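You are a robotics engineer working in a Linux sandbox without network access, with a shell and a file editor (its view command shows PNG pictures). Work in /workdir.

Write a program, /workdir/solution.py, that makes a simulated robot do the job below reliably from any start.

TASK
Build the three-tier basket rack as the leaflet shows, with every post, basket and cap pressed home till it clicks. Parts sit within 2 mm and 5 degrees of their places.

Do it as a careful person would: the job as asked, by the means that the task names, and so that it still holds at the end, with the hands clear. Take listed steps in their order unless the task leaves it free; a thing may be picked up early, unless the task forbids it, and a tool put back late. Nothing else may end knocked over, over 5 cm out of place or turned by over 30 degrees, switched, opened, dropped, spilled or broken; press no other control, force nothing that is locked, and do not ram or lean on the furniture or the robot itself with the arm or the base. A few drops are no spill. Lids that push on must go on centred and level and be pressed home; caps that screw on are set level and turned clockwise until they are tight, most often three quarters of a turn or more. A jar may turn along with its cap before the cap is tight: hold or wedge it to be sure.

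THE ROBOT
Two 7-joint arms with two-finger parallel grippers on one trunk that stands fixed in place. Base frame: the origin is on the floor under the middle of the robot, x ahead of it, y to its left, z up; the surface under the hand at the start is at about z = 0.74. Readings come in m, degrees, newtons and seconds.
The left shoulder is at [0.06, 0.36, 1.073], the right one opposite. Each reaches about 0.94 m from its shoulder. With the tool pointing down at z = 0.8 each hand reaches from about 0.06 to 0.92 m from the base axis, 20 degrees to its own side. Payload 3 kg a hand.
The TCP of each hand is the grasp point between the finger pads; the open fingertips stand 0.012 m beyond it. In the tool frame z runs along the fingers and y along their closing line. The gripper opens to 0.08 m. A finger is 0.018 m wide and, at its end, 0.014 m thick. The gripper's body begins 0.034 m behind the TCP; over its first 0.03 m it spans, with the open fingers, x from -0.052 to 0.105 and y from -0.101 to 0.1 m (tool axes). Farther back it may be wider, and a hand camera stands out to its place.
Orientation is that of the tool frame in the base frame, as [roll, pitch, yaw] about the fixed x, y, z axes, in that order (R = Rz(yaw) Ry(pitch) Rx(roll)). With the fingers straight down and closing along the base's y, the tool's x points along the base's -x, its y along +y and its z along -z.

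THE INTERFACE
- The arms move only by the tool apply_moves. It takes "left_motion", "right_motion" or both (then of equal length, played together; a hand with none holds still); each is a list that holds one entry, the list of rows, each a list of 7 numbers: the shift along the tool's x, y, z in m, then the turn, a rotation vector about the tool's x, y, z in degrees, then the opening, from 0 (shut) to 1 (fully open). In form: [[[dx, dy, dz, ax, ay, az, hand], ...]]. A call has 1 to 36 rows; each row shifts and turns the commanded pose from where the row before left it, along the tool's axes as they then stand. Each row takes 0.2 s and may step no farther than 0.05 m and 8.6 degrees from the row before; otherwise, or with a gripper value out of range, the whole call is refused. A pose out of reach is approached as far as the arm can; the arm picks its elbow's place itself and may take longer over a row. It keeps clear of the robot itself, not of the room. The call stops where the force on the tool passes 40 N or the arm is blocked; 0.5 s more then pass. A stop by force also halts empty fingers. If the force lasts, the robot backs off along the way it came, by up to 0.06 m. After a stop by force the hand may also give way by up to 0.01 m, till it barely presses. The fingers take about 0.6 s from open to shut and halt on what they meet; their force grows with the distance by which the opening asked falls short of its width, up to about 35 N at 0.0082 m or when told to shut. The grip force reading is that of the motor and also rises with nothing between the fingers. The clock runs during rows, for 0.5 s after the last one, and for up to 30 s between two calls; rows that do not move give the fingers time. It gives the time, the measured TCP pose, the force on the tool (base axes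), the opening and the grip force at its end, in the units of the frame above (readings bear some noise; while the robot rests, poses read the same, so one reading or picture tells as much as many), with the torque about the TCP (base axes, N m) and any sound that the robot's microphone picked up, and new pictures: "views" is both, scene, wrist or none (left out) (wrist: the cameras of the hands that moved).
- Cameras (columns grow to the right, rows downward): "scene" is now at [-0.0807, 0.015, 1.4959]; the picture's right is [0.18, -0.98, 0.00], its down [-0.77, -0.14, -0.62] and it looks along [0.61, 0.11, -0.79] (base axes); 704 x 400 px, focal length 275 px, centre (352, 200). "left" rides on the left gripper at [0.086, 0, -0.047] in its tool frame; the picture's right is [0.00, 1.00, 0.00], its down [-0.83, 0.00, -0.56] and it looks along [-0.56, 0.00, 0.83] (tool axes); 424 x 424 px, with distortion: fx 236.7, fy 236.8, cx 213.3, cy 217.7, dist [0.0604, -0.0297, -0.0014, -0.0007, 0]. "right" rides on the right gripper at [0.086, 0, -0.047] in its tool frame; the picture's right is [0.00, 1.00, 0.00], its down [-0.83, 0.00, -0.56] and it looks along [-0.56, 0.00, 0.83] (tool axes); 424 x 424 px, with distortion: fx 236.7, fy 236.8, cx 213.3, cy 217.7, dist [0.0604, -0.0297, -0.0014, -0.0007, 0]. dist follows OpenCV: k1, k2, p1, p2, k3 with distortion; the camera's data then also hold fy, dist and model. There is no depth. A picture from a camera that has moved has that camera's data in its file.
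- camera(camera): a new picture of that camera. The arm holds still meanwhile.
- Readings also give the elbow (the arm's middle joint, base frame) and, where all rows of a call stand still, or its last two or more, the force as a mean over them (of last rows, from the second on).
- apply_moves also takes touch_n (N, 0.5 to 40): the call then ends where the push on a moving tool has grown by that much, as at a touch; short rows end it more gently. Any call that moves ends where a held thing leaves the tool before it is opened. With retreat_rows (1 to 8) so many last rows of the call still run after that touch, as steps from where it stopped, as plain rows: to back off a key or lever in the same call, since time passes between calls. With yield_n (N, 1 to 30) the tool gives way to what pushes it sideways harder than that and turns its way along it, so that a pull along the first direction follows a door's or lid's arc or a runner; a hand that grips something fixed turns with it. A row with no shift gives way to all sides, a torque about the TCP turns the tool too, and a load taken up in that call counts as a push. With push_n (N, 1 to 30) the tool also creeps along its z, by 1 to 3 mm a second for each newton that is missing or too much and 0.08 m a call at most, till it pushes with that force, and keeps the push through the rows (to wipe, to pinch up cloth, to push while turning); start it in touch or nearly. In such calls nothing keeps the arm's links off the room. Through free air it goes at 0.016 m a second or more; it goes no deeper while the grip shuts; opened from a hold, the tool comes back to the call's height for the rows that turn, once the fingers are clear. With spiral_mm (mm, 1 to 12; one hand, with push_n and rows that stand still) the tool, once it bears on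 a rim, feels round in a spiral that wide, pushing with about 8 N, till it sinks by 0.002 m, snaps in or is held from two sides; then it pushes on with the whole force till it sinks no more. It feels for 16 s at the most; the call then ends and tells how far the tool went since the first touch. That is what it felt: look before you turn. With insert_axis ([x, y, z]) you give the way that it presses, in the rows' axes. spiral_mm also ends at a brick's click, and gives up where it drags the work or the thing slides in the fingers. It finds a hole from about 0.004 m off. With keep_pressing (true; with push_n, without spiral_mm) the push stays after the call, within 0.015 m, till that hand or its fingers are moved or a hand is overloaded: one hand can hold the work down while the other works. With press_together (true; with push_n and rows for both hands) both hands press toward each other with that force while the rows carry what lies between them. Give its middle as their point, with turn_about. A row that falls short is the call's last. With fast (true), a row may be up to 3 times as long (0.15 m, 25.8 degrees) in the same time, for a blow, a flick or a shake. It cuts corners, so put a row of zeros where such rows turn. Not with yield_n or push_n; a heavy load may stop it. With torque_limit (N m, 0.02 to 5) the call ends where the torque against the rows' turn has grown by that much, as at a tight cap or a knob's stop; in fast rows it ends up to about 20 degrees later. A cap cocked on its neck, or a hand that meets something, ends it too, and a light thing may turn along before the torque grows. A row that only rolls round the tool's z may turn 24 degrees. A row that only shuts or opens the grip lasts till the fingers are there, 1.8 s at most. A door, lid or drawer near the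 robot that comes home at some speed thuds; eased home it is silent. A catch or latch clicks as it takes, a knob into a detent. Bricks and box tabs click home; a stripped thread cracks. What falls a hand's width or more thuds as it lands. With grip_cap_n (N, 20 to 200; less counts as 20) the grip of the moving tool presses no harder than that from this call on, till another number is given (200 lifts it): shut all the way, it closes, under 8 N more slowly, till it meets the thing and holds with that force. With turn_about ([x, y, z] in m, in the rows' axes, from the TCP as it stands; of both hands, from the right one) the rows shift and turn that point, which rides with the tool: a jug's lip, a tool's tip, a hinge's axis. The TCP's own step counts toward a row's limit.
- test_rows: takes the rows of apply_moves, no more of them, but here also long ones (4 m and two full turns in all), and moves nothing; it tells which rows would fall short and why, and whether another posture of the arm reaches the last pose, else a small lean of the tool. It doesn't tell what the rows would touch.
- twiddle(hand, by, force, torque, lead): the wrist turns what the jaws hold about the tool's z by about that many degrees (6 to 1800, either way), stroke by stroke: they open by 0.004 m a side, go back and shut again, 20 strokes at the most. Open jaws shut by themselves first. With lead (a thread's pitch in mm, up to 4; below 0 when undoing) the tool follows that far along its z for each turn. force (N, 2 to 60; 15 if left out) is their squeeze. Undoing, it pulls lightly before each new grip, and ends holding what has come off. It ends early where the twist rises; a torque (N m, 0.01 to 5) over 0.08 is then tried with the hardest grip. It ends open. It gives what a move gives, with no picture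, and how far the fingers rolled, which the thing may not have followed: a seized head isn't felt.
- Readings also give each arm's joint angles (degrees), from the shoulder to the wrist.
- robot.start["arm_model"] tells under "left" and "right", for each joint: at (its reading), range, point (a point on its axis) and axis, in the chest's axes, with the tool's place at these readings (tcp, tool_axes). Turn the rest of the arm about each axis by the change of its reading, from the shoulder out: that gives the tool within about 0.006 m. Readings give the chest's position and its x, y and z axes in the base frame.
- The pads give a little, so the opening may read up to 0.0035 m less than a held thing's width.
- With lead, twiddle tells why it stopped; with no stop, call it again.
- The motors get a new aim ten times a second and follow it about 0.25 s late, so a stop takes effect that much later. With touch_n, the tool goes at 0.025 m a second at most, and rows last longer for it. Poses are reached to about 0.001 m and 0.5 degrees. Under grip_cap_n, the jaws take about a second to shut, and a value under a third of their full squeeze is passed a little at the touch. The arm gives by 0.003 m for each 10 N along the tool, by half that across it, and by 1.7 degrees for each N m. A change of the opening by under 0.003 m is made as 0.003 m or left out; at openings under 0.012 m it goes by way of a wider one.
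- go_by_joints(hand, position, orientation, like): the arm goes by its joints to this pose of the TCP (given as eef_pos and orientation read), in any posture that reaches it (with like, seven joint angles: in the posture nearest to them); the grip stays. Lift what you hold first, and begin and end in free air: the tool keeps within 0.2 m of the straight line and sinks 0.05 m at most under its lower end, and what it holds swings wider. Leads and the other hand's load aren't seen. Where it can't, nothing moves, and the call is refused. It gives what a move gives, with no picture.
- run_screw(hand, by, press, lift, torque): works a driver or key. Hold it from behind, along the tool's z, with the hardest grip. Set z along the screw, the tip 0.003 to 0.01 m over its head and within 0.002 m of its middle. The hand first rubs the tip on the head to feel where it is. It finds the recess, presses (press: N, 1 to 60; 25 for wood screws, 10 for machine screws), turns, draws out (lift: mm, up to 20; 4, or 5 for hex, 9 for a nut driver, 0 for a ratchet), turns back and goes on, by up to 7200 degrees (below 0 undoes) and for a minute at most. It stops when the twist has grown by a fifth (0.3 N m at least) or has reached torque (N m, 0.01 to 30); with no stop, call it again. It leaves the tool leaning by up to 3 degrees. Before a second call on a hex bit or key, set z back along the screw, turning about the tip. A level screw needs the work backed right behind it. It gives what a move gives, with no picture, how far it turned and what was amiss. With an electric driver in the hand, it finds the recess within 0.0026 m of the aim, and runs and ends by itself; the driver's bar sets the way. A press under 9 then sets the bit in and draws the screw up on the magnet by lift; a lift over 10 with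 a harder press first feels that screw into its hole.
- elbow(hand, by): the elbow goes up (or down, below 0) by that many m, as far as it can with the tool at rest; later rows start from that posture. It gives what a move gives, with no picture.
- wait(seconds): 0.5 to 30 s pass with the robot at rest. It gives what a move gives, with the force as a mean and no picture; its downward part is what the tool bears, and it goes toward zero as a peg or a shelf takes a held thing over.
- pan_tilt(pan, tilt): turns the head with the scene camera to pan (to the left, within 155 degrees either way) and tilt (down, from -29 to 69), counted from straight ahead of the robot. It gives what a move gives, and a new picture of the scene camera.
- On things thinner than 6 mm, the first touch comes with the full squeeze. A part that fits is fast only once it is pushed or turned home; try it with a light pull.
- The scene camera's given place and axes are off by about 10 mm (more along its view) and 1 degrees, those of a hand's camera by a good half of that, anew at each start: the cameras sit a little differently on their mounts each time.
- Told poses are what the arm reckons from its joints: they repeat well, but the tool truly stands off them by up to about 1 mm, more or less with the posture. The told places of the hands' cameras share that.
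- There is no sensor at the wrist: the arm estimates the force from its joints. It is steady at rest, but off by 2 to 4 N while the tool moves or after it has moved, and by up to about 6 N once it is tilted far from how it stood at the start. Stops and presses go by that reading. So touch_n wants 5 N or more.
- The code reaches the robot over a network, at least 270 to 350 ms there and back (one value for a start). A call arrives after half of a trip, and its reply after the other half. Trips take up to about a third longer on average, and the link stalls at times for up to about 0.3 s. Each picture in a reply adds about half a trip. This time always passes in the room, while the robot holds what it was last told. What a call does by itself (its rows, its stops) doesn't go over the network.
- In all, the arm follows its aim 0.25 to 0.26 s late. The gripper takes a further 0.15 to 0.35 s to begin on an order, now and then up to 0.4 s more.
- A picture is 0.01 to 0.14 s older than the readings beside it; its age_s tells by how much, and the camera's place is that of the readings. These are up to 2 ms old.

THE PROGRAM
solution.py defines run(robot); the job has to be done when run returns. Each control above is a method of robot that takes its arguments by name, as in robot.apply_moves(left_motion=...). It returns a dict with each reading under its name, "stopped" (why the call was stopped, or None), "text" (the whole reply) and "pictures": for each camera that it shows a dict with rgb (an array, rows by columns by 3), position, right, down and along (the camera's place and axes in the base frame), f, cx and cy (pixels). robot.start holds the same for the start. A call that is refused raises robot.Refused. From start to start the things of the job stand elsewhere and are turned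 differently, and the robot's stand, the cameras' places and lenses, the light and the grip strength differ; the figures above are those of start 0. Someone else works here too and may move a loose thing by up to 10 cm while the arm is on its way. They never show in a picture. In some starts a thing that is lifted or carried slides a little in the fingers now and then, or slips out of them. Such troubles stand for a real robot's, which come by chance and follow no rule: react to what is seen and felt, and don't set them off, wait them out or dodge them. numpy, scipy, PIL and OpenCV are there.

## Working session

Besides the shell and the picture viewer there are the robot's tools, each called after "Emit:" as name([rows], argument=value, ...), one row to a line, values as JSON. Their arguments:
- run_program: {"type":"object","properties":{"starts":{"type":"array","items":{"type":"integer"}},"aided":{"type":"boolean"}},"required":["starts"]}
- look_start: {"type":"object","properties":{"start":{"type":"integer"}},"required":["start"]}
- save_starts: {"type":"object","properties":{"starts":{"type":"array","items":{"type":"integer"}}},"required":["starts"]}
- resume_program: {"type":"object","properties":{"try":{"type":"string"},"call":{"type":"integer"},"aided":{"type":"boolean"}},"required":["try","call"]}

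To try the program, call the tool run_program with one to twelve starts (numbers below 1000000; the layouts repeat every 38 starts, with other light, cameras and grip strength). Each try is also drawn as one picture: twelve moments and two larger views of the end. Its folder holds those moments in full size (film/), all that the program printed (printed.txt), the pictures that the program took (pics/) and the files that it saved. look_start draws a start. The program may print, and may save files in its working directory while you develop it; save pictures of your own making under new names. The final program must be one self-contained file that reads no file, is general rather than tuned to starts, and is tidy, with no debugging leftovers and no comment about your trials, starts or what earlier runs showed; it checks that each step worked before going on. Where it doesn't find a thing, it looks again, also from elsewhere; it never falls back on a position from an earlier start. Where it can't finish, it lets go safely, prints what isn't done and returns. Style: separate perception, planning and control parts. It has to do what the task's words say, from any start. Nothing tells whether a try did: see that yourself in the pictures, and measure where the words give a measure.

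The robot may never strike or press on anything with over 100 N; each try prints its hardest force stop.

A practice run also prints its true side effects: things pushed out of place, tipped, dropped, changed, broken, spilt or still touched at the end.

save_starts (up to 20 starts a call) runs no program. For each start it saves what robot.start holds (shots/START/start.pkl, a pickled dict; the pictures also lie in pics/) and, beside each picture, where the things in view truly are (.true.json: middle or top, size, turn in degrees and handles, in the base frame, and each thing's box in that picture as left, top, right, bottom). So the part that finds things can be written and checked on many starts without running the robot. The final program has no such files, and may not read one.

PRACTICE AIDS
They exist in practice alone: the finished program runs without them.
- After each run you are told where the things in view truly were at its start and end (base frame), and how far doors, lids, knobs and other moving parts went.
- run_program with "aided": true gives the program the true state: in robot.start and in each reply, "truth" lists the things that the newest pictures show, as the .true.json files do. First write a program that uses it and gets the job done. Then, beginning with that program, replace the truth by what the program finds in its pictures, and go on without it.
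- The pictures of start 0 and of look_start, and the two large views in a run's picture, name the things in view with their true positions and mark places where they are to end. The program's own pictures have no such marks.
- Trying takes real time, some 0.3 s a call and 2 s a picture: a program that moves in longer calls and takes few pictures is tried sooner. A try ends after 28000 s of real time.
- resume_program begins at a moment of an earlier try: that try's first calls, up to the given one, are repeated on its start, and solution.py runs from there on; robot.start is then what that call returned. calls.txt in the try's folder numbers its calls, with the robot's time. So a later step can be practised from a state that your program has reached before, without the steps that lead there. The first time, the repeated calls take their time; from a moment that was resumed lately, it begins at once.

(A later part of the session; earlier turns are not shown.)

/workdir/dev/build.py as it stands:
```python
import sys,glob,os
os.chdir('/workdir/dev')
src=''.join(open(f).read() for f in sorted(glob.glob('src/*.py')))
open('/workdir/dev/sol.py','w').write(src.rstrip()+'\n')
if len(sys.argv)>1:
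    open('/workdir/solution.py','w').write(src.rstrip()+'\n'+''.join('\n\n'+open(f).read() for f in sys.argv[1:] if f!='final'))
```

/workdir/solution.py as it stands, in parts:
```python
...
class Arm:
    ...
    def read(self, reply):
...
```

```bash
cd /workdir/runs; grep -v "press\|heard\|  off \|elbow\|SHORT\|stops so far\|cap fits\|follow\|slide" 044_start230/log.txt | awk '/TROUBLE/{f=1} f' | cut -c1-150 | grep -v "rack (\|held\|grip\|locate" | head -120
```

```text
  480 TROUBLE the post slipped out of the fingers
  519    posts [0.04, 0.06, 0.69, 0.16, 0.17, 0.1, 0.04, 0.04, 0.4, 0.2, 0.16]
  519    spots [1.0, 0.99, 0.99, 0.98]
  519 survey {'post': 1, 'cap': 0, 'divider': 2, 'blue': 0, 'pink': 0, 'yellow': 1} table 0.7397 edge 0.351
  536    fallen fits post [(0.64, 78, -78), (0.66, 85, -75), (0.56, 99, -67), (0.59, 78, -77), (0.52, 99, 101), (0.52, 92, 103), (0.51, 79, 110), (0.4
  536    spot [0.438 0.276 0.749] ('cap', '(437.5 275.0 748.7 | 0.8 -0.5 -0.0)')
  551    fallen fits post [(0.31, 98, 10), (0.29, 112, -24), (0.31, 98, 30), (0.28, 99, 18), (0.33, 83, -170), (0.26, 67, 160), (0.31, 81, -148), (0.3
  551    spot [0.414 0.009 0.74 ] ('cap', '(413.7 10.3 740.1 | 0.1 -0.5 -0.0)')
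  567    fallen fits post [(0.35, 101, -43), (0.32, 99, -36), (0.53, 4, 174), (0.36, 101, -48), (0.38, 79, 136), (0.36, 80, 142), (0.38, 79, 130)]
  567    spot [0.567 0.489 0.749] ('cap', '(563.3 488.2 749.2 | 0.1 -0.5 -0.0)')
  582    refined yellow (645.0 -249.5 749.7 | 0.0 0.0 73.7) (641.9 -248.9 753.3 | -0.2 -0.1 73.5)
  582    fallen fits post [(0.75, 122, -9), (0.58, 106, 2), (0.42, 98, -78), (0.44, 85, -84), (0.63, 59, 170), (0.62, 74, -176), (0.36, 80, 101), (0.3
  582    spot [ 0.456 -0.333  0.749] ('cap', '(454.0 -333.5 748.9 | -0.0 -0.4 0.0)')
  596    spots [0.38]
  608    spots [0.4]
  628    spots []
  638    spots []
  656    spots []
  670    spots []
  681    spots []
  690    spots []
  699    spots []
  720    spots []
  720 stock {'post': 1, 'cap': 4, 'divider': 2, 'blue': 0, 'pink': 0, 'yellow': 1}
  720 pick post (475.0 394.0 748.7 | 0.0 0.0 0.0)
  720    grasp left fit -0.06 [0. 0. 0.] 0.146
  736 fit post left
  748    poke (-0.2 0.2 1.4 | -0.0 0.4 0.1) [-0.4, 1.4, -0.5]
  753 TROUBLE no post was found
  792    posts [0.05, 0.06, 0.08, 0.07, 0.13, 0.07, 0.06, 0.05, 0.5, 0.34, 0.24]
  792    spots [1.0, 0.99, 0.99, 0.98, 0.34]
  792 survey {'post': 1, 'cap': 0, 'divider': 2, 'blue': 0, 'pink': 0, 'yellow': 1} table 0.7397 edge 0.351
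  813    spot [0.438 0.273 0.749] ('cap', '(436.3 274.7 750.0 | 0.2 -0.3 -0.0)')
  830    spot [0.414 0.009 0.74 ] ('cap', '(413.3 10.0 740.9 | 0.2 -0.8 -0.0)')
  844    spot [0.567 0.489 0.749] ('cap', '(563.2 488.3 749.7 | 0.1 -0.7 -0.0)')
  855    refined yellow (644.3 -248.8 749.7 | 0.0 0.0 73.6) (643.4 -248.7 752.4 | -0.3 -0.1 73.4)
  855    spot [ 0.456 -0.333  0.749] ('cap', '(453.9 -333.4 749.3 | -0.2 -0.6 0.0)')
  855 stock {'post': 1, 'cap': 4, 'divider': 2, 'blue': 0, 'pink': 0, 'yellow': 1}
  855 shift pink [ 1.60000000e-01 -1.11022302e-16  0.00000000e+00]
  855 pick pink (589.5 64.8 837.7 | 0.0 0.0 89.3)
  855    grasp left fit 0.0 [-91.   0. -12.] 0.24
  885 pick post (605.0 211.0 739.7 | 0.0 0.0 0.0)
  885    grasp left fit 0.06 [0. 0. 0.] 0.225
  898 fit post left
  908    poke (0.1 -0.3 1.7 | 0.0 0.2 -0.3) [0.8, 1.3, -0.2]
  914 shift pink [-8.00000000e-02 -1.11022302e-16  0.00000000e+00]
  914 pick pink (750.2 63.1 837.7 | 0.0 0.0 89.1)
  914    grasp right fit 0.96 [89.  0. 12.] 0.059
  951 pick yellow (643.4 -248.7 752.4 | -0.3 -0.1 73.4)
  951    grasp right fit 4.19 [ 73. -10.   0.] 0.152
  966 fit yellow right
  972    peek 0.167 0.125 0.03 [-0.155  0.001  0.158]
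  980    poke (0.3 0.3 11.0 | 0.4 -0.2 0.1) [-1.5, -1.5, 0.0]
  989    poke (-0.3 1.2 2.8 | 0.6 -0.0 0.0) [1.2, -0.1, 1.2]
 1008 pick cap (563.2 488.3 749.7 | 0.1 -0.7 -0.0)
 1008    grasp left fit -0.06 [0. 0. 0.] 0.256
 1029 fit cap left
 1042    poke (0.2 0.2 2.4 | -0.1 -0.0 0.1) [-0.5, -0.1, 0.8]
 1048 pick cap (413.3 10.0 740.9 | 0.2 -0.8 -0.0)
 1048    grasp right fit -0.06 [0. 0. 0.] 0.176
 1069 fit cap right
 1082    poke (0.7 -0.2 2.9 | -0.1 -0.2 0.0) [0.8, -0.3, 0.8]
 1088 pick cap (436.3 274.7 750.0 | 0.2 -0.3 -0.0)
 1088    grasp left fit 1.01 [-15.   0.   0.] 0.127
 1106 fit cap left
 1119    poke (-0.1 -0.2 2.7 | -0.0 -0.1 -0.0) [0.6, -0.8, 0.1]
 1124 pick cap (453.9 -333.4 749.3 | -0.2 -0.6 0.0)
 1124    grasp right fit 1.11 [-15.   0.   0.] 0.135
 1141 fit cap right
 1146 TROUBLE the cap slipped out of the fingers
 1183    posts [0.04, 0.05, 0.06, 0.14, 0.15, 0.07, 0.04, 0.05, 0.32, 0.23]
 1183    spots [0.89, 0.31]
 1183 survey {'post': 0, 'cap': 0, 'divider': 2, 'blue': 0, 'pink': 0, 'yellow': 0} table 0.7397 edge 0.351
 1196    spot [0.579 0.    0.74 ] ('cap', '(576.5 2.1 739.8 | 0.1 -0.1 -0.0)')
 1196 stock {'post': 0, 'cap': 1, 'divider': 2, 'blue': 0, 'pink': 0, 'yellow': 0}
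 1196 shift yellow [ 8.00000000e-02 -1.11022302e-16  0.00000000e+00]
 1196 pick yellow (673.0 62.8 925.7 | 0.0 0.0 88.9)
 1196    grasp right fit 0.0 [89.  0. 12.] 0.129
 1221 pick cap (576.5 2.1 739.8 | 0.1 -0.1 -0.0)
 1221    grasp right fit 0.06 [0. 0. 0.] 0.153
 1235 fit cap right
 1241    load not seen
 1247    poke (0.3 0.8 10.3 | -0.2 0.3 0.0) [0.1, 0.2, -1.1]
 1252    poke (-0.1 -1.0 10.2 | -0.3 -0.2 0.0) [0.5, 0.9, 0.8]
 1256    poke (-0.6 -0.1 10.2 | 0.3 0.2 0.0) [-0.5, 0.5, 0.9]
 1260    poke (0.8 -0.6 10.3 | -0.3 -0.1 0.0) [1.2, 1.2, 1.9]
 1265    poke (-0.8 0.7 10.1 | 0.3 0.2 0.0) [1.5, 0.0, 0.4]
 1269    poke (1.6 0.1 10.4 | -0.3 -0.2 -0.5) [-1.3, 0.4, 0.8]
 1274    poke (-1.5 -0.7 9.4 | 0.2 0.0 0.4) [2.1, 0.9, 1.4]
 1283    poke (-1.3 0.2 9.6 | -0.2 0.1 -0.1) [0.2, 0.2, -0.3]
 1288    poke (-0.6 1.3 10.4 | 0.2 0.0 -0.1) [-0.5, 1.5, -0.1]
 1292    poke (-0.6 -1.7 11.4 | -0.2 0.1 0.4) [0.2, 0.3, 1.8]
 1296    poke (0.5 1.6 11.2 | -0.2 0.1 -0.1) [0.9, 0.9, -0.1]
 1301    poke (-1.5 -0.1 9.6 | 0.2 0.0 -0.1) [-0.5, 1.5, 0.2]
 1306    poke (1.3 -1.8 11.5 | 0.2 0.0 -0.1) [0.1, 2.2, 0.5]
 1310    poke (-1.4 0.6 9.7 | -0.4 -0.3 0.4) [-0.4, 0.4, 0.9]
 1319    poke (1.0 -0.8 12.3 | -0.1 0.2 -0.2) [1.4, 1.7, 1.0]
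 1324    poke (0.8 2.2 12.3 | 0.1 -0.1 0.2) [0.2, 0.9, 0.3]
 1328    poke (1.5 -0.6 12.2 | 0.1 -0.1 0.2) [-1.7, 0.7, 1.1]
 1332    poke (-0.2 0.9 12.2 | 0.1 -0.2 -0.3) [1.6, 1.7, 1.5]
 1336    poke (-1.4 -2.6 12.4 | -0.1 0.4 0.1) [0.1, 0.3, 0.0]
 1340    poke (1.6 -2.2 12.3 | -0.2 -0.1 0.1) [1.6, 0.2, 0.9]
 1344    poke (-0.9 -2.0 12.4 | -0.1 0.2 -0.3) [1.2, 1.6, 1.2]
 1348    load not seen
 1354    poke (2.2 0.2 10.5 | 0.4 0.1 0.2) [1.3, 0.7, 1.8]
 1358    poke (1.6 1.2 10.7 | -0.1 0.1 -0.3) [0.3, 0.7, 1.8]
 1363    poke (0.6 0.3 10.7 | -0.2 -0.3 0.3) [-0.3, 3.3, 3.4]
 1367    poke (2.1 -1.4 10.6 | 0.4 0.0 0.2) [0.0, 1.7, 1.4]
 1371    poke (0.3 -2.1 10.7 | -0.1 0.1 -0.1) [1.3, 0.7, 0.7]
 1376    poke (0.1 1.4 10.5 | -0.1 0.1 -0.1) [-0.3, 0.6, 0.2]
 1380    poke (2.3 2.3 10.8 | 0.1 -0.3 -0.1) [-0.4, 1.1, -1.1]
 1381    load not seen
 1381 put aside right (465.0 60.0 739.7 | 0.1 -0.0 30.0) [30. -0.  0.]
 1392    down at (-1.8 0.0 -0.2 | -0.1 -0.4 -0.0)
 1396 TROUBLE the cap does not go into its socket
 1436    posts [0.04, 0.05, 0.13, 0.16, 0.16, 0.1, 0.05, 0.04, 0.2]
 1436    spots [0.97, 0.35]
 1436 survey {'post': 0, 'cap': 0, 'divider': 2, 'blue': 0, 'pink': 0, 'yellow': 0} table 0.7397 edge 0.351
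 1448    spot [0.471 0.06  0.74 ] ('cap', '(468.5 61.0 764.1 | -179.2 -0.4 -0.0)')
 1448 stock {'post': 0, 'cap': 1, 'divider': 2, 'blue': 0, 'pink': 0, 'yellow': 0}
```

```bash
cd /workdir/dev; cat inject.py | cut -c1-220
```

```text
HAZARD, DROP_MOST, STOP_AT = {'blue': .03, 'pink': .06, 'yellow': .06, 'post': .006}, {'blue': 1, 'pink': 2, 'yellow': 2, 'post': 2}, 'cap'
class Dropper:
    """Practice only: lets a carried part go at a random row of a free move."""
    def __init__(s, robot): s.robot = robot; s.arm = None; s.n = collections.Counter(); s.rng = np.random.default_rng(int(robot.start['pictures']['left']['rgb'].sum()) % 100000)
    def __getattr__(s, k): return getattr(s.robot, k)
    def apply_moves(s, **k):
        key = next(x for x in k if x.endswith('_motion')); rows = k[key][0]; load = s.arm and s.arm.load
        if not load or s.n[load.kind] >= DROP_MOST.get(load.kind, 0): return s.robot.apply_moves(**k)
        hits = [i for i, r in enumerate(rows) if np.linalg.norm(r[:3]) + np.linalg.norm(r[3:6]) / 200 > .015 and s.rng.random() < HAZARD[load.kind]]
        if not hits: return s.robot.apply_moves(**k)
        at = max(0, hits[0] - 2); rows = rows[:at + 4]; s.n[load.kind] += 1
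        for r in rows[at:]: r[6] = s.arm.held_gap / .08 + (.2 if load.kind in COLOURS else .1)
        s.robot.apply_moves(**{key: [rows]}); s.robot.apply_moves(**{key: [[[0] * 6 + rows[-1][6:]] * 4]}); r = s.robot.apply_moves(**{key: [[[0] * 7] * 3]})
        log('INJECT', load.kind, np.round(r[key[:-7] + '_eef_pos'], 3)); r['stopped'] = 'injected drop'; return r
_move, _run, _step = Arm.move, run, Builder.next_step
def move(self, *a, **k):
    self.robot.arm = self
    try: _move(self, *a, **k)
    finally: self.robot.arm = None
def step(self):
    if STOP_AT and self.world.next_kind() == STOP_AT: raise self.arms['left'].robot.Refused('stop')
    _step(self)
Arm.move, Builder.next_step = move, step
def run(robot): _run(Dropper(robot))
```

```bash
cd /workdir/dev; sed -i "1s/.*/HAZARD, DROP_MOST, STOP_AT = {'cap': .02, 'divider': .06}, {'cap': 2, 'divider': 1}, None/" inject.py; python3 build.py /workdir/dev/inject.py; python3 -c "import ast;ast.parse(open('/workdir/solution.py').read())"; cat digest.py
```

```text
import sys,glob,re
for d in sorted(x for p in sys.argv[1:] for x in glob.glob(f'/workdir/runs/{p}*')):
    T=[l[14:].strip().rstrip('.') for l in open(d+'/printed.txt') if l.startswith('Trying')]; out=[]; k=0; on=False
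    for l in open(d+'/log.txt'):
        t=l[:5].strip(); s=l[6:].strip()
        if s.startswith('INJECT'): out.append(f"\n {t} DROP{re.sub(' +',' ',s[7:])}"); on=True
        elif 'held thing left' in s: out.append(f'\n {t} REAL'); on=True
        elif s=='TROUBLE':
            if 'slipped' not in T[k] or not on: out.append(f'!{t}:'+T[k].replace('the ','')[:28]); on=True
            k+=1
        elif not on: continue
        elif s.startswith('spot ') and ('None' in s or 'cap' not in s or abs(float(s.split('|')[1].split()[0]))+abs(float(s.split('|')[1].split()[1]))>20): out.append('-' if 'None' in s else s.split("'")[1]+'@'+','.join(str(round(float(x))) for x in s.split("'")[3][1:].split()[:3]))
        elif s.startswith('grasp'): out.append('g:'+s.split()[1][0]+s.split()[2][0])
        elif s.startswith('put aside'): out.append('aside')
        elif s.startswith('hand over'): out.append('HO')
        elif s.startswith(('shift','roll')): out.append(s.split()[0].upper())
        elif 'snap' in s: out.append('SNAP'); on=False
    s=' '.join(out); s=re.sub(r'((?:g:\w\w aside ){2})(?:g:\w\w aside )+',r'\1... ',s); print(d.split('/')[-1],'\n'.join(x[:230] for x in s.split('\n')))
```

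Emit:
run_program(starts=[245,236,249,250,252,254,255,256,261,263,264,266])

```text
start 245: the program ran to its end; ended at 2789 s after 1957 calls; force stops 0; side effects: rack cap on the floor; picture: runs/045_start245/film.png
truly, at the start (base frame, m): footed blue basket middle [0.566, 0.01, 0.767], turned 3.0 degrees; white basket divider middle [0.492, 0.325, 0.774], turned -94.0 degrees; white basket divider middle [0.482, -0.305, 0.774], turned -90.0 degrees; pink basket middle [0.732, 0.256, 0.772], turned -21.0 degrees; yellow basket middle [0.747, -0.314, 0.771], turned -3.0 degrees; grey post middle [0.557, 0.41, 0.793], turned 86.0 degrees; grey post middle [0.552, 0.351, 0.793], turned 86.0 degrees; grey post middle [0.548, 0.291, 0.793], turned 86.0 degrees; grey post middle [0.543, 0.231, 0.793], turned 86.0 degrees; grey post middle [0.54, -0.215, 0.793], turned 90.0 degrees; grey post middle [0.54, -0.275, 0.793], turned 90.0 degrees; grey post middle [0.54, -0.335, 0.793], turned 90.0 degrees; grey post middle [0.54, -0.395, 0.793], turned 90.0 degrees; grey dome cap middle [0.437, 0.263, 0.752], turned -114.0 degrees; grey dome cap middle [0.486, 0.155, 0.752], turned 122.0 degrees; grey dome cap middle [0.521, -0.156, 0.752], turned -8.0 degrees
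truly, at the end (base frame, m): footed blue basket middle [0.665, 0.014, 0.767], turned 91.0 degrees; white basket divider middle [0.492, 0.325, 0.774], turned -94.0 degrees; white basket divider middle [0.773, -0.37, 0.774], turned -38.0 degrees; pink basket middle [0.665, 0.014, 0.859], turned -89.0 degrees; yellow basket middle [0.665, 0.014, 0.947], turned -89.0 degrees; grey post middle [0.602, 0.117, 0.914], turned 66.0 degrees; grey post middle [0.602, 0.117, 0.826], turned 37.0 degrees; grey post middle [0.726, 0.119, 0.826], turned 37.0 degrees; grey post middle [0.729, -0.089, 0.826], turned 111.0 degrees; grey post middle [0.605, -0.091, 0.914], turned 111.0 degrees; grey post middle [0.729, -0.089, 0.914], turned 156.0 degrees; grey post middle [0.605, -0.091, 0.826], turned 156.0 degrees; grey dome cap middle [0.726, 0.119, 0.972], turned 169.0 degrees; grey dome cap middle [0.729, -0.089, 0.972], turned 29.0 degrees; grey dome cap middle [0.602, 0.117, 0.972], turned 163.0 degrees; dish cloth middle [0.566, 0.644, 0.74], its own corners [[0.438, 0.774, 0.741], [0.434, 0.525, 0.741], [0.686, 0.518, 0.741], [0.691, 0.768, 0.741]], 100% lying open
Trying again: the cap slipped out of the fingers.
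Trying again: the cap slipped out of the fingers.
Trying again: the cap slipped out of the fingers.
Trying again: the cap is not where it was.
Trying again: the cap does not go into its socket.
Trying again: the cap does not go into its socket.
Trying again: no cap was found.
Trying again: no cap was found.
Trying again: no cap was found.
Trying again: no cap was found.
Trying again: no cap was found.
Trying again: no cap was found.
Trying again: no cap was found.
Trying again: no cap was found.
Not done: cap, divider, divider.

start 236: the program ran to its end; ended at 1727 s after 1225 calls; force stops 0; side effects: none; picture: runs/045_start236/film.png
truly, at the start (base frame, m): footed blue basket middle [0.678, -0.066, 0.767], turned -22.0 degrees; white basket divider middle [0.509, 0.257, 0.774], turned -98.0 degrees; white basket divider middle [0.466, -0.36, 0.774], turned -87.0 degrees; pink basket middle [0.691, 0.203, 0.772], turned 85.0 degrees; yellow basket middle [0.715, -0.398, 0.772], turned 166.0 degrees; grey post middle [0.579, 0.338, 0.793], turned 82.0 degrees; grey post middle [0.57, 0.278, 0.793], turned 82.0 degrees; grey post middle [0.562, 0.219, 0.793], turned 82.0 degrees; grey post middle [0.553, 0.16, 0.793], turned 82.0 degrees; grey post middle [0.519, -0.267, 0.793], turned 93.0 degrees; grey post middle [0.522, -0.327, 0.793], turned 93.0 degrees; grey post middle [0.525, -0.386, 0.793], turned 93.0 degrees; grey post middle [0.528, -0.446, 0.793], turned 93.0 degrees; grey dome cap middle [0.432, 0.255, 0.752], turned 148.0 degrees; grey dome cap middle [0.471, 0.193, 0.761], turned -76.0 degrees; grey dome cap middle [0.509, -0.077, 0.752], turned 117.0 degrees
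truly, at the end (base frame, m): footed blue basket middle [0.636, -0.063, 0.767], turned -89.0 degrees; white basket divider middle [0.509, 0.257, 0.774], turned -98.0 degrees; white basket divider middle [0.466, -0.36, 0.774], turned -87.0 degrees; pink basket middle [0.636, -0.063, 0.859], turned 91.0 degrees; yellow basket middle [0.636, -0.063, 0.947], turned -89.0 degrees; grey post middle [0.573, 0.04, 0.914], turned 62.0 degrees; grey post middle [0.573, 0.04, 0.826], turned 32.0 degrees; grey post middle [0.697, 0.041, 0.826], turned 32.0 degrees; grey post middle [0.699, -0.167, 0.826], turned 144.0 degrees; grey post middle [0.575, -0.168, 0.826], turned 159.0 degrees; grey post middle [0.575, -0.168, 0.914], turned 114.0 degrees; grey post middle [0.699, -0.167, 0.914], turned 144.0 degrees; grey dome cap middle [0.854, 0.136, 0.751], turned -159.0 degrees; grey dome cap middle [0.697, 0.041, 0.972], turned -95.0 degrees; grey dome cap middle [0.699, -0.167, 0.972], turned -177.0 degrees; grey dome cap middle [0.575, -0.168, 0.972], turned -129.0 degrees
Trying again: the cap slipped out of the fingers.
Trying again: no cap was found.
Trying again: no cap was found.
Trying again: no cap was found.
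Trying again: no cap was found.
Trying again: no cap was found.
Trying again: no cap was found.
Trying again: no cap was found.
Trying again: no cap was found.
Not done: cap, divider, divider.

start 249: the program ran to its end; ended at 3352 s after 2306 calls; force stops 1, the hardest at 40 N; side effects: none; picture: runs/045_start249/film.png
truly, at the start (base frame, m): footed blue basket middle [0.632, 0.024, 0.767], turned 107.0 degrees; white basket divider middle [0.432, 0.355, 0.774], turned -90.0 degrees; white basket divider middle [0.455, -0.274, 0.774], turned -89.0 degrees; pink basket middle [0.62, 0.317, 0.772], turned -79.0 degrees; yellow basket middle [0.674, -0.29, 0.772], turned 59.0 degrees; grey post middle [0.49, 0.445, 0.793], turned 90.0 degrees; grey post middle [0.49, 0.385, 0.793], turned 90.0 degrees; grey post middle [0.49, 0.325, 0.793], turned 90.0 degrees; grey post middle [0.49, 0.265, 0.793], turned 90.0 degrees; grey post middle [0.511, -0.183, 0.793], turned 91.0 degrees; grey post middle [0.512, -0.243, 0.793], turned 91.0 degrees; grey post middle [0.513, -0.303, 0.793], turned 91.0 degrees; grey post middle [0.514, -0.363, 0.793], turned 91.0 degrees; grey dome cap middle [0.409, 0.466, 0.761], turned -147.0 degrees; grey dome cap middle [0.567, 0.502, 0.752], turned 96.0 degrees; grey dome cap middle [0.416, -0.094, 0.752], turned 134.0 degrees
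truly, at the end (base frame, m): footed blue basket middle [0.652, 0.143, 0.772], turned 64.0 degrees; white basket divider middle [0.642, -0.251, 0.75], turned -67.0 degrees; white basket divider middle [0.64, 0.12, 0.949], turned 131.0 degrees; pink basket middle [0.653, 0.139, 0.864], turned -116.0 degrees; yellow basket middle [0.653, 0.136, 0.952], turned 64.0 degrees; grey post middle [0.643, 0.258, 0.923], turned 44.0 degrees; grey post middle [0.754, 0.204, 0.921], turned 89.0 degrees; grey post middle [0.642, 0.261, 0.835], turned 90.0 degrees; grey post middle [0.754, 0.207, 0.833], turned 89.0 degrees; grey post middle [0.663, 0.02, 0.826], turned 130.0 degrees; grey post middle [0.552, 0.071, 0.917], turned 85.0 degrees; grey post middle [0.663, 0.017, 0.914], turned 130.0 degrees; grey post middle [0.551, 0.074, 0.829], turned 130.0 degrees; grey dome cap middle [0.643, 0.256, 0.982], turned -157.0 degrees; grey dome cap middle [0.755, 0.201, 0.979], turned 50.0 degrees; grey dome cap middle [0.552, 0.069, 0.975], turned -97.0 degrees
Trying again: the cap slipped out of the fingers.
Trying again: the cap slipped out of the fingers.
Trying again: the cap is not where it was.
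Trying again: the cap is not where it was.
Trying again: the fingers missed the cap.
Trying again: the cap is not where it was.
Trying again: the divider does not go into its slots.
Trying again: the divider does not go into its slots.
Trying again: the left arm met something on its way.
Trying again: the divider does not go into its slots.
Trying again: the divider is not where it was.
Trying again: the right arm fell short of its goal.
Trying again: the right arm met something on its way.
Trying again: the divider cannot be grasped.
Not done: divider, divider.

start 250: the program ran to its end; ended at 3486 s after 2474 calls; force stops 0; side effects: none; picture: runs/045_start250/film.png
truly, at the start (base frame, m): footed blue basket middle [0.706, 0.035, 0.767], turned -176.0 degrees; white basket divider middle [0.532, 0.355, 0.774], turned -90.0 degrees; white basket divider middle [0.55, -0.276, 0.774], turned -86.0 degrees; pink basket middle [0.798, 0.346, 0.771], turned 95.0 degrees; yellow basket middle [0.797, -0.302, 0.772], turned -119.0 degrees; grey post middle [0.59, 0.445, 0.793], turned 90.0 degrees; grey post middle [0.59, 0.385, 0.793], turned 90.0 degrees; grey post middle [0.59, 0.325, 0.793], turned 90.0 degrees; grey post middle [0.59, 0.265, 0.793], turned 90.0 degrees; grey post middle [0.602, -0.183, 0.793], turned 94.0 degrees; grey post middle [0.606, -0.243, 0.793], turned 94.0 degrees; grey post middle [0.609, -0.303, 0.793], turned 94.0 degrees; grey post middle [0.613, -0.363, 0.793], turned 94.0 degrees; grey dome cap middle [0.558, 0.505, 0.752], turned 130.0 degrees; grey dome cap middle [0.489, 0.209, 0.752], turned -155.0 degrees; grey dome cap middle [0.512, 0.006, 0.752], turned -3.0 degrees
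truly, at the end (base frame, m): footed blue basket middle [0.684, 0.042, 0.767], turned 91.0 degrees; white basket divider middle [0.532, 0.355, 0.774], turned -90.0 degrees; white basket divider middle [0.549, -0.276, 0.774], turned -87.0 degrees; pink basket middle [0.684, 0.042, 0.859], turned 91.0 degrees; yellow basket middle [0.684, 0.042, 0.947], turned -89.0 degrees; grey post middle [0.62, 0.145, 0.914], turned 71.0 degrees; grey post middle [0.62, 0.145, 0.826], turned 116.0 degrees; grey post middle [0.744, 0.147, 0.826], turned 116.0 degrees; grey post middle [0.748, -0.061, 0.826], turned 144.0 degrees; grey post middle [0.624, -0.063, 0.826], turned 145.0 degrees; grey post middle [0.624, -0.063, 0.914], turned 115.0 degrees; grey post middle [0.748, -0.061, 0.914], turned 144.0 degrees; grey dome cap middle [0.744, 0.147, 0.972], turned 97.0 degrees; grey dome cap middle [0.647, 0.155, 0.982], turned -167.0 degrees; grey dome cap middle [0.748, -0.061, 0.972], turned 17.0 degrees; grey dome cap middle [0.624, -0.063, 0.972], turned 130.0 degrees
Trying again: the blue basket slipped out of the fingers.
Trying again: the rack has moved out of reach.
Trying again: the rack has moved out of reach.
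Trying again: the rack has moved out of reach.
Trying again: the rack has moved out of reach.
Trying again: the rack has moved out of reach.
Trying again: the rack has moved out of reach.
Trying again: the cap is not where it was.
Trying again: the cap slipped out of the fingers.
Trying again: the cap slipped out of the fingers.
Trying again: no cap was found.
Trying again: no cap was found.
Trying again: no cap was found.
Trying again: no cap was found.
Trying again: no cap was found.
Trying again: no cap was found.
Trying again: no cap was found.
Trying again: no cap was found.
Not done: cap, divider, divider.

start 252: the program ran to its end; ended at 1368 s after 865 calls; force stops 0; side effects: none; picture: runs/045_start252/film.png
truly, at the start (base frame, m): footed blue basket middle [0.531, -0.052, 0.767], turned 89.0 degrees; white basket divider middle [0.418, 0.253, 0.774], turned -87.0 degrees; white basket divider middle [0.432, -0.355, 0.774], turned -90.0 degrees; pink basket middle [0.647, 0.221, 0.772], turned -67.0 degrees; yellow basket middle [0.663, -0.414, 0.772], turned 13.0 degrees; grey post middle [0.471, 0.346, 0.793], turned 93.0 degrees; grey post middle [0.474, 0.286, 0.793], turned 93.0 degrees; grey post middle [0.478, 0.226, 0.793], turned 93.0 degrees; grey post middle [0.481, 0.166, 0.793], turned 93.0 degrees; grey post middle [0.49, -0.265, 0.793], turned 90.0 degrees; grey post middle [0.49, -0.325, 0.793], turned 90.0 degrees; grey post middle [0.49, -0.385, 0.793], turned 90.0 degrees; grey post middle [0.49, -0.445, 0.793], turned 90.0 degrees; grey dome cap middle [0.487, 0.381, 0.761], turned 99.0 degrees; grey dome cap middle [0.574, 0.382, 0.761], turned -74.0 degrees; grey dome cap middle [0.414, -0.167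, 0.752], turned 153.0 degrees
truly, at the end (base frame, m): footed blue basket middle [0.624, -0.069, 0.767], turned 89.0 degrees; white basket divider middle [0.626, -0.035, 0.952], turned -1.0 degrees; white basket divider middle [0.624, -0.103, 0.952], turned 179.0 degrees; pink basket middle [0.624, -0.069, 0.859], turned -91.0 degrees; yellow basket middle [0.624, -0.069, 0.947], turned 89.0 degrees; grey post middle [0.564, 0.036, 0.914], turned 72.0 degrees; grey post middle [0.688, 0.034, 0.914], turned 117.0 degrees; grey post middle [0.564, 0.036, 0.826], turned 102.0 degrees; grey post middle [0.684, -0.174, 0.826], turned 108.0 degrees; grey post middle [0.56, -0.172, 0.914], turned 108.0 degrees; grey post middle [0.684, -0.174, 0.914], turned 154.0 degrees; grey post middle [0.56, -0.172, 0.826], turned 154.0 degrees; grey dome cap middle [0.564, 0.036, 0.972], turned -177.0 degrees; grey dome cap middle [0.688, 0.034, 0.972], turned -96.0 degrees; grey dome cap middle [0.56, -0.172, 0.972], turned 169.0 degrees; pink basket board middle [0.533, 0.261, 0.751], turned -86.0 degrees
Trying again: the cap slipped out of the fingers.
Trying again: the divider slipped out of the fingers.
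Trying again: the fingers missed the divider.
Trying again: the fingers missed the divider.
The rack is built.

start 254: the program ran to its end; ended at 1538 s after 1071 calls; force stops 0; side effects: none; picture: runs/045_start254/film.png
truly, at the start (base frame, m): footed blue basket middle [0.652, 0.015, 0.767], turned -89.0 degrees; white basket divider middle [0.527, 0.314, 0.774], turned -93.0 degrees; white basket divider middle [0.521, -0.301, 0.774], turned -87.0 degrees; pink basket middle [0.759, 0.329, 0.772], turned -65.0 degrees; yellow basket middle [0.751, -0.268, 0.772], turned 179.0 degrees; grey post middle [0.591, 0.4, 0.793], turned 87.0 degrees; grey post middle [0.587, 0.34, 0.793], turned 87.0 degrees; grey post middle [0.583, 0.281, 0.793], turned 87.0 degrees; grey post middle [0.58, 0.221, 0.793], turned 87.0 degrees; grey post middle [0.575, -0.208, 0.793], turned 93.0 degrees; grey post middle [0.578, -0.268, 0.793], turned 93.0 degrees; grey post middle [0.581, -0.328, 0.793], turned 93.0 degrees; grey post middle [0.583, -0.388, 0.793], turned 93.0 degrees; grey dome cap middle [0.505, 0.413, 0.761], turned -60.0 degrees; grey dome cap middle [0.521, 0.209, 0.761], turned 87.0 degrees; grey dome cap middle [0.526, -0.079, 0.752], turned 65.0 degrees
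truly, at the end (base frame, m): footed blue basket middle [0.684, 0.014, 0.767], turned -91.0 degrees; white basket divider middle [0.685, 0.048, 0.952], turned -1.0 degrees; white basket divider middle [0.675, -0.023, 0.948], turned -176.0 degrees; pink basket middle [0.684, 0.014, 0.859], turned -91.0 degrees; yellow basket middle [0.684, 0.014, 0.947], turned 89.0 degrees; grey post middle [0.623, 0.119, 0.914], turned 65.0 degrees; grey post middle [0.623, 0.119, 0.826], turned 20.0 degrees; grey post middle [0.744, -0.091, 0.826], turned 142.0 degrees; grey post middle [0.62, -0.089, 0.914], turned 113.0 degrees; grey post middle [0.744, -0.091, 0.914], turned 142.0 degrees; grey post middle [0.62, -0.089, 0.826], turned 143.0 degrees; grey dome cap middle [0.747, 0.117, 0.972], turned -80.0 degrees; grey dome cap middle [0.623, 0.119, 0.972], turned 98.0 degrees; grey dome cap middle [0.62, -0.089, 0.972], turned 25.0 degrees; grey dome cap middle [0.744, -0.091, 0.972], turned -87.0 degrees
Trying again: the cap slipped out of the fingers.
Trying again: the cap slipped out of the fingers.
Trying again: the divider slipped out of the fingers.
Trying again: the divider cannot be grasped.
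Trying again: the divider cannot be grasped.
Trying again: the divider cannot be grasped.
Trying again: the divider cannot be grasped.
Trying again: the divider cannot be grasped.
Trying again: the divider cannot be grasped.
Trying again: the divider cannot be grasped.
Not done: divider.

start 255: the program ran to its end; ended at 1727 s after 1201 calls; force stops 0; side effects: none; picture: runs/045_start255/film.png
truly, at the start (base frame, m): footed blue basket middle [0.66, 0.059, 0.767], turned -4.0 degrees; white basket divider middle [0.532, 0.355, 0.774], turned -90.0 degrees; white basket divider middle [0.522, -0.271, 0.774], turned -91.0 degrees; pink basket middle [0.755, 0.302, 0.772], turned -22.0 degrees; yellow basket middle [0.703, -0.287, 0.772], turned -77.0 degrees; grey post middle [0.59, 0.445, 0.793], turned 90.0 degrees; grey post middle [0.59, 0.385, 0.793], turned 90.0 degrees; grey post middle [0.59, 0.325, 0.793], turned 90.0 degrees; grey post middle [0.59, 0.265, 0.793], turned 90.0 degrees; grey post middle [0.581, -0.182, 0.793], turned 89.0 degrees; grey post middle [0.581, -0.242, 0.793], turned 89.0 degrees; grey post middle [0.58, -0.302, 0.793], turned 89.0 degrees; grey post middle [0.579, -0.362, 0.793], turned 89.0 degrees; grey dome cap middle [0.58, 0.483, 0.761], turned -24.0 degrees; grey dome cap middle [0.701, 0.488, 0.761], turned 155.0 degrees; grey dome cap middle [0.546, -0.089, 0.752], turned 19.0 degrees
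truly, at the end (base frame, m): footed blue basket middle [0.675, -0.003, 0.767], turned -91.0 degrees; white basket divider middle [0.676, 0.031, 0.952], turned 179.0 degrees; white basket divider middle [0.674, -0.037, 0.952], turned 180.0 degrees; pink basket middle [0.675, -0.003, 0.859], turned -91.0 degrees; yellow basket middle [0.675, -0.003, 0.947], turned 89.0 degrees; grey post middle [0.615, 0.102, 0.914], turned 69.0 degrees; grey post middle [0.615, 0.102, 0.826], turned 114.0 degrees; grey post middle [0.739, 0.1, 0.914], turned 69.0 degrees; grey post middle [0.736, -0.108, 0.826], turned 153.0 degrees; grey post middle [0.612, -0.106, 0.914], turned 108.0 degrees; grey post middle [0.736, -0.108, 0.914], turned 153.0 degrees; grey post middle [0.612, -0.106, 0.826], turned 153.0 degrees; grey dome cap middle [0.739, 0.1, 0.972], turned 59.0 degrees; grey dome cap middle [0.615, 0.102, 0.972], turned -159.0 degrees; grey dome cap middle [0.736, -0.108, 0.972], turned 37.0 degrees; grey dome cap middle [0.612, -0.106, 0.972], turned 123.0 degrees
Trying again: the cap slipped out of the fingers.
Trying again: the cap slipped out of the fingers.
Trying again: the fingers missed the cap.
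Trying again: the divider is not where it was.
Trying again: no divider was found.
Trying again: the divider slipped out of the fingers.
The rack is built.

start 256: the program ran to its end; ended at 1557 s after 1027 calls; force stops 0; side effects: none; picture: runs/045_start256/film.png
truly, at the start (base frame, m): footed blue basket middle [0.687, 0.046, 0.767], turned -89.0 degrees; white basket divider middle [0.491, 0.341, 0.774], turned -90.0 degrees; white basket divider middle [0.482, -0.255, 0.774], turned -90.0 degrees; pink basket middle [0.752, 0.356, 0.772], turned -70.0 degrees; yellow basket middle [0.744, -0.29, 0.772], turned -119.0 degrees; grey post middle [0.549, 0.431, 0.793], turned 90.0 degrees; grey post middle [0.549, 0.371, 0.793], turned 90.0 degrees; grey post middle [0.548, 0.311, 0.793], turned 90.0 degrees; grey post middle [0.548, 0.251, 0.793], turned 90.0 degrees; grey post middle [0.54, -0.165, 0.793], turned 90.0 degrees; grey post middle [0.54, -0.225, 0.793], turned 90.0 degrees; grey post middle [0.54, -0.285, 0.793], turned 90.0 degrees; grey post middle [0.54, -0.345, 0.793], turned 90.0 degrees; grey dome cap middle [0.461, 0.375, 0.761], turned 0.0 degrees; grey dome cap middle [0.44, 0.291, 0.752], turned -86.0 degrees; grey dome cap middle [0.451, -0.048, 0.752], turned 147.0 degrees
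truly, at the end (base frame, m): footed blue basket middle [0.678, 0.011, 0.767], turned -89.0 degrees; white basket divider middle [0.679, 0.045, 0.952], turned 2.0 degrees; white basket divider middle [0.679, -0.023, 0.952], turned -178.0 degrees; pink basket middle [0.678, 0.011, 0.859], turned -89.0 degrees; yellow basket middle [0.678, 0.011, 0.947], turned -89.0 degrees; grey post middle [0.614, 0.114, 0.914], turned 71.0 degrees; grey post middle [0.614, 0.114, 0.826], turned 115.0 degrees; grey post middle [0.738, 0.116, 0.914], turned 71.0 degrees; grey post middle [0.742, -0.092, 0.826], turned 166.0 degrees; grey post middle [0.618, -0.094, 0.914], turned 111.0 degrees; grey post middle [0.742, -0.092, 0.914], turned 155.0 degrees; grey post middle [0.618, -0.094, 0.826], turned 156.0 degrees; grey dome cap middle [0.614, 0.114, 0.972], turned -155.0 degrees; grey dome cap middle [0.738, 0.116, 0.972], turned -165.0 degrees; grey dome cap middle [0.742, -0.092, 0.972], turned 168.0 degrees; grey dome cap middle [0.618, -0.094, 0.972], turned 59.0 degrees
Trying again: the cap slipped out of the fingers.
Trying again: the cap slipped out of the fingers.
Trying again: the divider slipped out of the fingers.
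Trying again: the fingers missed the divider.
Trying again: the fingers missed the divider.
The rack is built.

start 261: the program ran to its end; ended at 1161 s after 833 calls; force stops 0; side effects: none; picture: runs/045_start261/film.png
truly, at the start (base frame, m): footed blue basket middle [0.673, -0.017, 0.767], turned -5.0 degrees; white basket divider middle [0.473, 0.294, 0.774], turned -95.0 degrees; white basket divider middle [0.493, -0.323, 0.774], turned -86.0 degrees; pink basket middle [0.741, 0.225, 0.771], turned -6.0 degrees; yellow basket middle [0.707, -0.233, 0.772], turned 5.0 degrees; grey post middle [0.54, 0.379, 0.793], turned 85.0 degrees; grey post middle [0.534, 0.319, 0.793], turned 85.0 degrees; grey post middle [0.528, 0.259, 0.793], turned 85.0 degrees; grey post middle [0.523, 0.199, 0.793], turned 85.0 degrees; grey post middle [0.545, -0.229, 0.793], turned 94.0 degrees; grey post middle [0.549, -0.289, 0.793], turned 94.0 degrees; grey post middle [0.553, -0.349, 0.793], turned 94.0 degrees; grey post middle [0.556, -0.409, 0.793], turned 94.0 degrees; grey dome cap middle [0.497, 0.451, 0.752], turned -78.0 degrees; grey dome cap middle [0.445, 0.308, 0.761], turned 25.0 degrees; grey dome cap middle [0.448, -0.086, 0.752], turned 13.0 degrees
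truly, at the end (base frame, m): footed blue basket middle [0.645, -0.012, 0.767], turned 90.0 degrees; white basket divider middle [0.473, 0.295, 0.774], turned -95.0 degrees; white basket divider middle [0.493, -0.323, 0.774], turned -86.0 degrees; pink basket middle [0.645, -0.012, 0.859], turned 90.0 degrees; yellow basket middle [0.645, -0.012, 0.947], turned -90.0 degrees; grey post middle [0.583, 0.091, 0.914], turned 64.0 degrees; grey post middle [0.583, 0.091, 0.826], turned 35.0 degrees; grey post middle [0.707, -0.116, 0.826], turned 143.0 degrees; grey post middle [0.583, -0.117, 0.914], turned 114.0 degrees; grey post middle [0.707, -0.116, 0.914], turned 143.0 degrees; grey post middle [0.583, -0.117, 0.826], turned 143.0 degrees; grey dome cap middle [0.707, 0.092, 0.972], turned -33.0 degrees; grey dome cap middle [0.665, -0.097, 0.938], turned 113.0 degrees; grey dome cap middle [0.707, -0.116, 0.972], turned 33.0 degrees; grey dome cap middle [0.522, -0.443, 0.761], turned -73.0 degrees; pink basket board middle [0.586, 0.284, 0.751], turned -95.0 degrees
Trying again: the cap slipped out of the fingers.
Trying again: the cap slipped out of the fingers.
Trying again: the cap cannot be grasped.
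Trying again: the cap cannot be grasped.
Trying again: the cap cannot be grasped.
Trying again: the cap cannot be grasped.
Trying again: the cap cannot be grasped.
Trying again: the cap cannot be grasped.
Not done: cap, cap, divider, divider.

start 263: the program ran to its end; ended at 1509 s after 1064 calls; force stops 0; side effects: rack cap on the floor; picture: runs/045_start263/film.png
truly, at the start (base frame, m): footed blue basket middle [0.647, 0.091, 0.767], turned 21.0 degrees; white basket divider middle [0.499, 0.38, 0.774], turned -94.0 degrees; white basket divider middle [0.475, -0.245, 0.774], turned -92.0 degrees; pink basket middle [0.732, 0.364, 0.772], turned -133.0 degrees; yellow basket middle [0.731, -0.204, 0.772], turned 155.0 degrees; grey post middle [0.564, 0.466, 0.793], turned 86.0 degrees; grey post middle [0.559, 0.406, 0.793], turned 86.0 degrees; grey post middle [0.555, 0.346, 0.793], turned 86.0 degrees; grey post middle [0.55, 0.286, 0.793], turned 86.0 degrees; grey post middle [0.537, -0.157, 0.793], turned 88.0 degrees; grey post middle [0.534, -0.217, 0.793], turned 88.0 degrees; grey post middle [0.532, -0.277, 0.793], turned 88.0 degrees; grey post middle [0.529, -0.337, 0.793], turned 88.0 degrees; grey dome cap middle [0.437, 0.455, 0.752], turned 11.0 degrees; grey dome cap middle [0.436, 0.372, 0.752], turned -98.0 degrees; grey dome cap middle [0.452, 0.047, 0.752], turned 99.0 degrees
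truly, at the end (base frame, m): footed blue basket middle [0.642, 0.076, 0.767], turned -90.0 degrees; white basket divider middle [0.499, 0.38, 0.774], turned -94.0 degrees; white basket divider middle [0.475, -0.245, 0.774], turned -92.0 degrees; pink basket middle [0.642, 0.076, 0.859], turned -90.0 degrees; yellow basket middle [0.642, 0.076, 0.947], turned 90.0 degrees; grey post middle [0.579, 0.18, 0.826], turned 36.0 degrees; grey post middle [0.579, 0.18, 0.914], turned 65.0 degrees; grey post middle [0.703, 0.181, 0.826], turned 37.0 degrees; grey post middle [0.704, -0.027, 0.826], turned 151.0 degrees; grey post middle [0.58, -0.028, 0.914], turned 108.0 degrees; grey post middle [0.704, -0.027, 0.914], turned 152.0 degrees; grey post middle [0.58, -0.028, 0.826], turned 152.0 degrees; grey dome cap middle [0.703, 0.181, 0.972], turned 7.0 degrees; grey dome cap middle [0.704, -0.027, 0.972], turned 119.0 degrees; grey dome cap middle [0.853, -0.508, 0.751], turned 47.0 degrees; yellow basket board middle [0.588, -0.249, 0.751], turned -92.0 degrees
Trying again: the cap slipped out of the fingers.
Trying again: the cap slipped out of the fingers.
Trying again: no cap was found.
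Trying again: no cap was found.
Trying again: no cap was found.
Trying again: no cap was found.
Trying again: no cap was found.
Trying again: no cap was found.
Not done: cap, cap, divider, divider.

start 264: the program ran to its end; ended at 2283 s after 1575 calls; force stops 0; side effects: none; picture: runs/045_start264/film.png
truly, at the start (base frame, m): footed blue basket middle [0.661, 0.001, 0.767], turned 104.0 degrees; white basket divider middle [0.482, 0.305, 0.774], turned -90.0 degrees; white basket divider middle [0.49, -0.314, 0.774], turned -88.0 degrees; pink basket middle [0.713, 0.36, 0.772], turned 179.0 degrees; yellow basket middle [0.711, -0.321, 0.772], turned -160.0 degrees; grey post middle [0.54, 0.395, 0.793], turned 90.0 degrees; grey post middle [0.54, 0.335, 0.793], turned 90.0 degrees; grey post middle [0.54, 0.275, 0.793], turned 90.0 degrees; grey post middle [0.54, 0.215, 0.793], turned 90.0 degrees; grey post middle [0.545, -0.223, 0.793], turned 92.0 degrees; grey post middle [0.547, -0.283, 0.793], turned 92.0 degrees; grey post middle [0.549, -0.343, 0.793], turned 92.0 degrees; grey post middle [0.551, -0.403, 0.793], turned 92.0 degrees; grey dome cap middle [0.57, 0.43, 0.761], turned 162.0 degrees; grey dome cap middle [0.436, 0.202, 0.752], turned 107.0 degrees; grey dome cap middle [0.473, -0.116, 0.752], turned 99.0 degrees
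truly, at the end (base frame, m): footed blue basket middle [0.639, -0.011, 0.767], turned 91.0 degrees; white basket divider middle [0.508, 0.257, 0.774], turned -75.0 degrees; white basket divider middle [0.64, -0.045, 0.952], turned -179.0 degrees; pink basket middle [0.639, -0.011, 0.859], turned 91.0 degrees; yellow basket middle [0.639, -0.011, 0.947], turned -89.0 degrees; grey post middle [0.575, 0.092, 0.914], turned 71.0 degrees; grey post middle [0.575, 0.092, 0.826], turned 116.0 degrees; grey post middle [0.702, -0.114, 0.826], turned 157.0 degrees; grey post middle [0.578, -0.116, 0.914], turned 112.0 degrees; grey post middle [0.702, -0.114, 0.914], turned 158.0 degrees; grey post middle [0.578, -0.116, 0.826], turned 157.0 degrees; grey dome cap middle [0.575, 0.092, 0.972], turned -114.0 degrees; grey dome cap middle [0.699, 0.094, 0.972], turned 42.0 degrees; grey dome cap middle [0.578, -0.116, 0.972], turned 121.0 degrees; grey dome cap middle [0.702, -0.114, 0.972], turned -12.0 degrees; pink basket board middle [0.595, 0.305, 0.751], turned -90.0 degrees
Trying again: the divider slipped out of the fingers.
Trying again: no divider was found.
Trying again: no divider was found.
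Trying again: no divider was found.
Trying again: no divider was found.
Trying again: no divider was found.
Trying again: no divider was found.
Trying again: no divider was found.
Trying again: no divider was found.
Not done: divider.

start 266: the program ran to its end; ended at 3536 s after 2568 calls; force stops 0; side effects: none; picture: runs/045_start266/film.png
truly, at the start (base frame, m): footed blue basket middle [0.523, 0.118, 0.767], turned 6.0 degrees; white basket divider middle [0.436, 0.405, 0.774], turned -90.0 degrees; white basket divider middle [0.447, -0.202, 0.774], turned -91.0 degrees; pink basket middle [0.614, 0.348, 0.772], turned 96.0 degrees; yellow basket middle [0.666, -0.257, 0.772], turned 142.0 degrees; grey post middle [0.494, 0.495, 0.793], turned 90.0 degrees; grey post middle [0.494, 0.435, 0.793], turned 90.0 degrees; grey post middle [0.494, 0.375, 0.793], turned 90.0 degrees; grey post middle [0.494, 0.315, 0.793], turned 90.0 degrees; grey post middle [0.507, -0.113, 0.793], turned 89.0 degrees; grey post middle [0.505, -0.173, 0.793], turned 89.0 degrees; grey post middle [0.504, -0.233, 0.793], turned 89.0 degrees; grey post middle [0.503, -0.293, 0.793], turned 89.0 degrees; grey dome cap middle [0.465, 0.575, 0.752], turned -82.0 degrees; grey dome cap middle [0.385, 0.494, 0.752], turned -176.0 degrees; grey dome cap middle [0.389, -0.022, 0.752], turned -16.0 degrees
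truly, at the end (base frame, m): footed blue basket middle [0.653, 0.071, 0.767], turned -88.0 degrees; white basket divider middle [0.653, 0.105, 0.952], turned 2.0 degrees; white basket divider middle [0.536, -0.1, 0.774], turned -128.0 degrees; pink basket middle [0.653, 0.071, 0.859], turned 92.0 degrees; yellow basket middle [0.653, 0.071, 0.947], turned -88.0 degrees; grey post middle [0.588, 0.173, 0.914], turned 71.0 degrees; grey post middle [0.712, 0.177, 0.826], turned 117.0 degrees; grey post middle [0.588, 0.173, 0.826], turned 71.0 degrees; grey post middle [0.718, -0.031, 0.826], turned 155.0 degrees; grey post middle [0.594, -0.035, 0.826], turned 110.0 degrees; grey post middle [0.594, -0.035, 0.914], turned 110.0 degrees; grey post middle [0.718, -0.031, 0.914], turned 155.0 degrees; grey dome cap middle [0.588, 0.173, 0.972], turned 50.0 degrees; grey dome cap middle [0.712, 0.177, 0.972], turned 141.0 degrees; grey dome cap middle [0.718, -0.031, 0.972], turned 7.0 degrees; grey dome cap middle [0.594, -0.035, 0.972], turned -33.0 degrees
Trying again: the cap slipped out of the fingers.
Trying again: the cap slipped out of the fingers.
Trying again: the divider slipped out of the fingers.
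Trying again: no divider was found.
Trying again: no divider was found.
Trying again: no divider was found.
Trying again: no divider was found.
Trying again: no divider was found.
Trying again: no divider was found.
Trying again: no divider was found.
Trying again: no divider was found.
Not done: divider.
```

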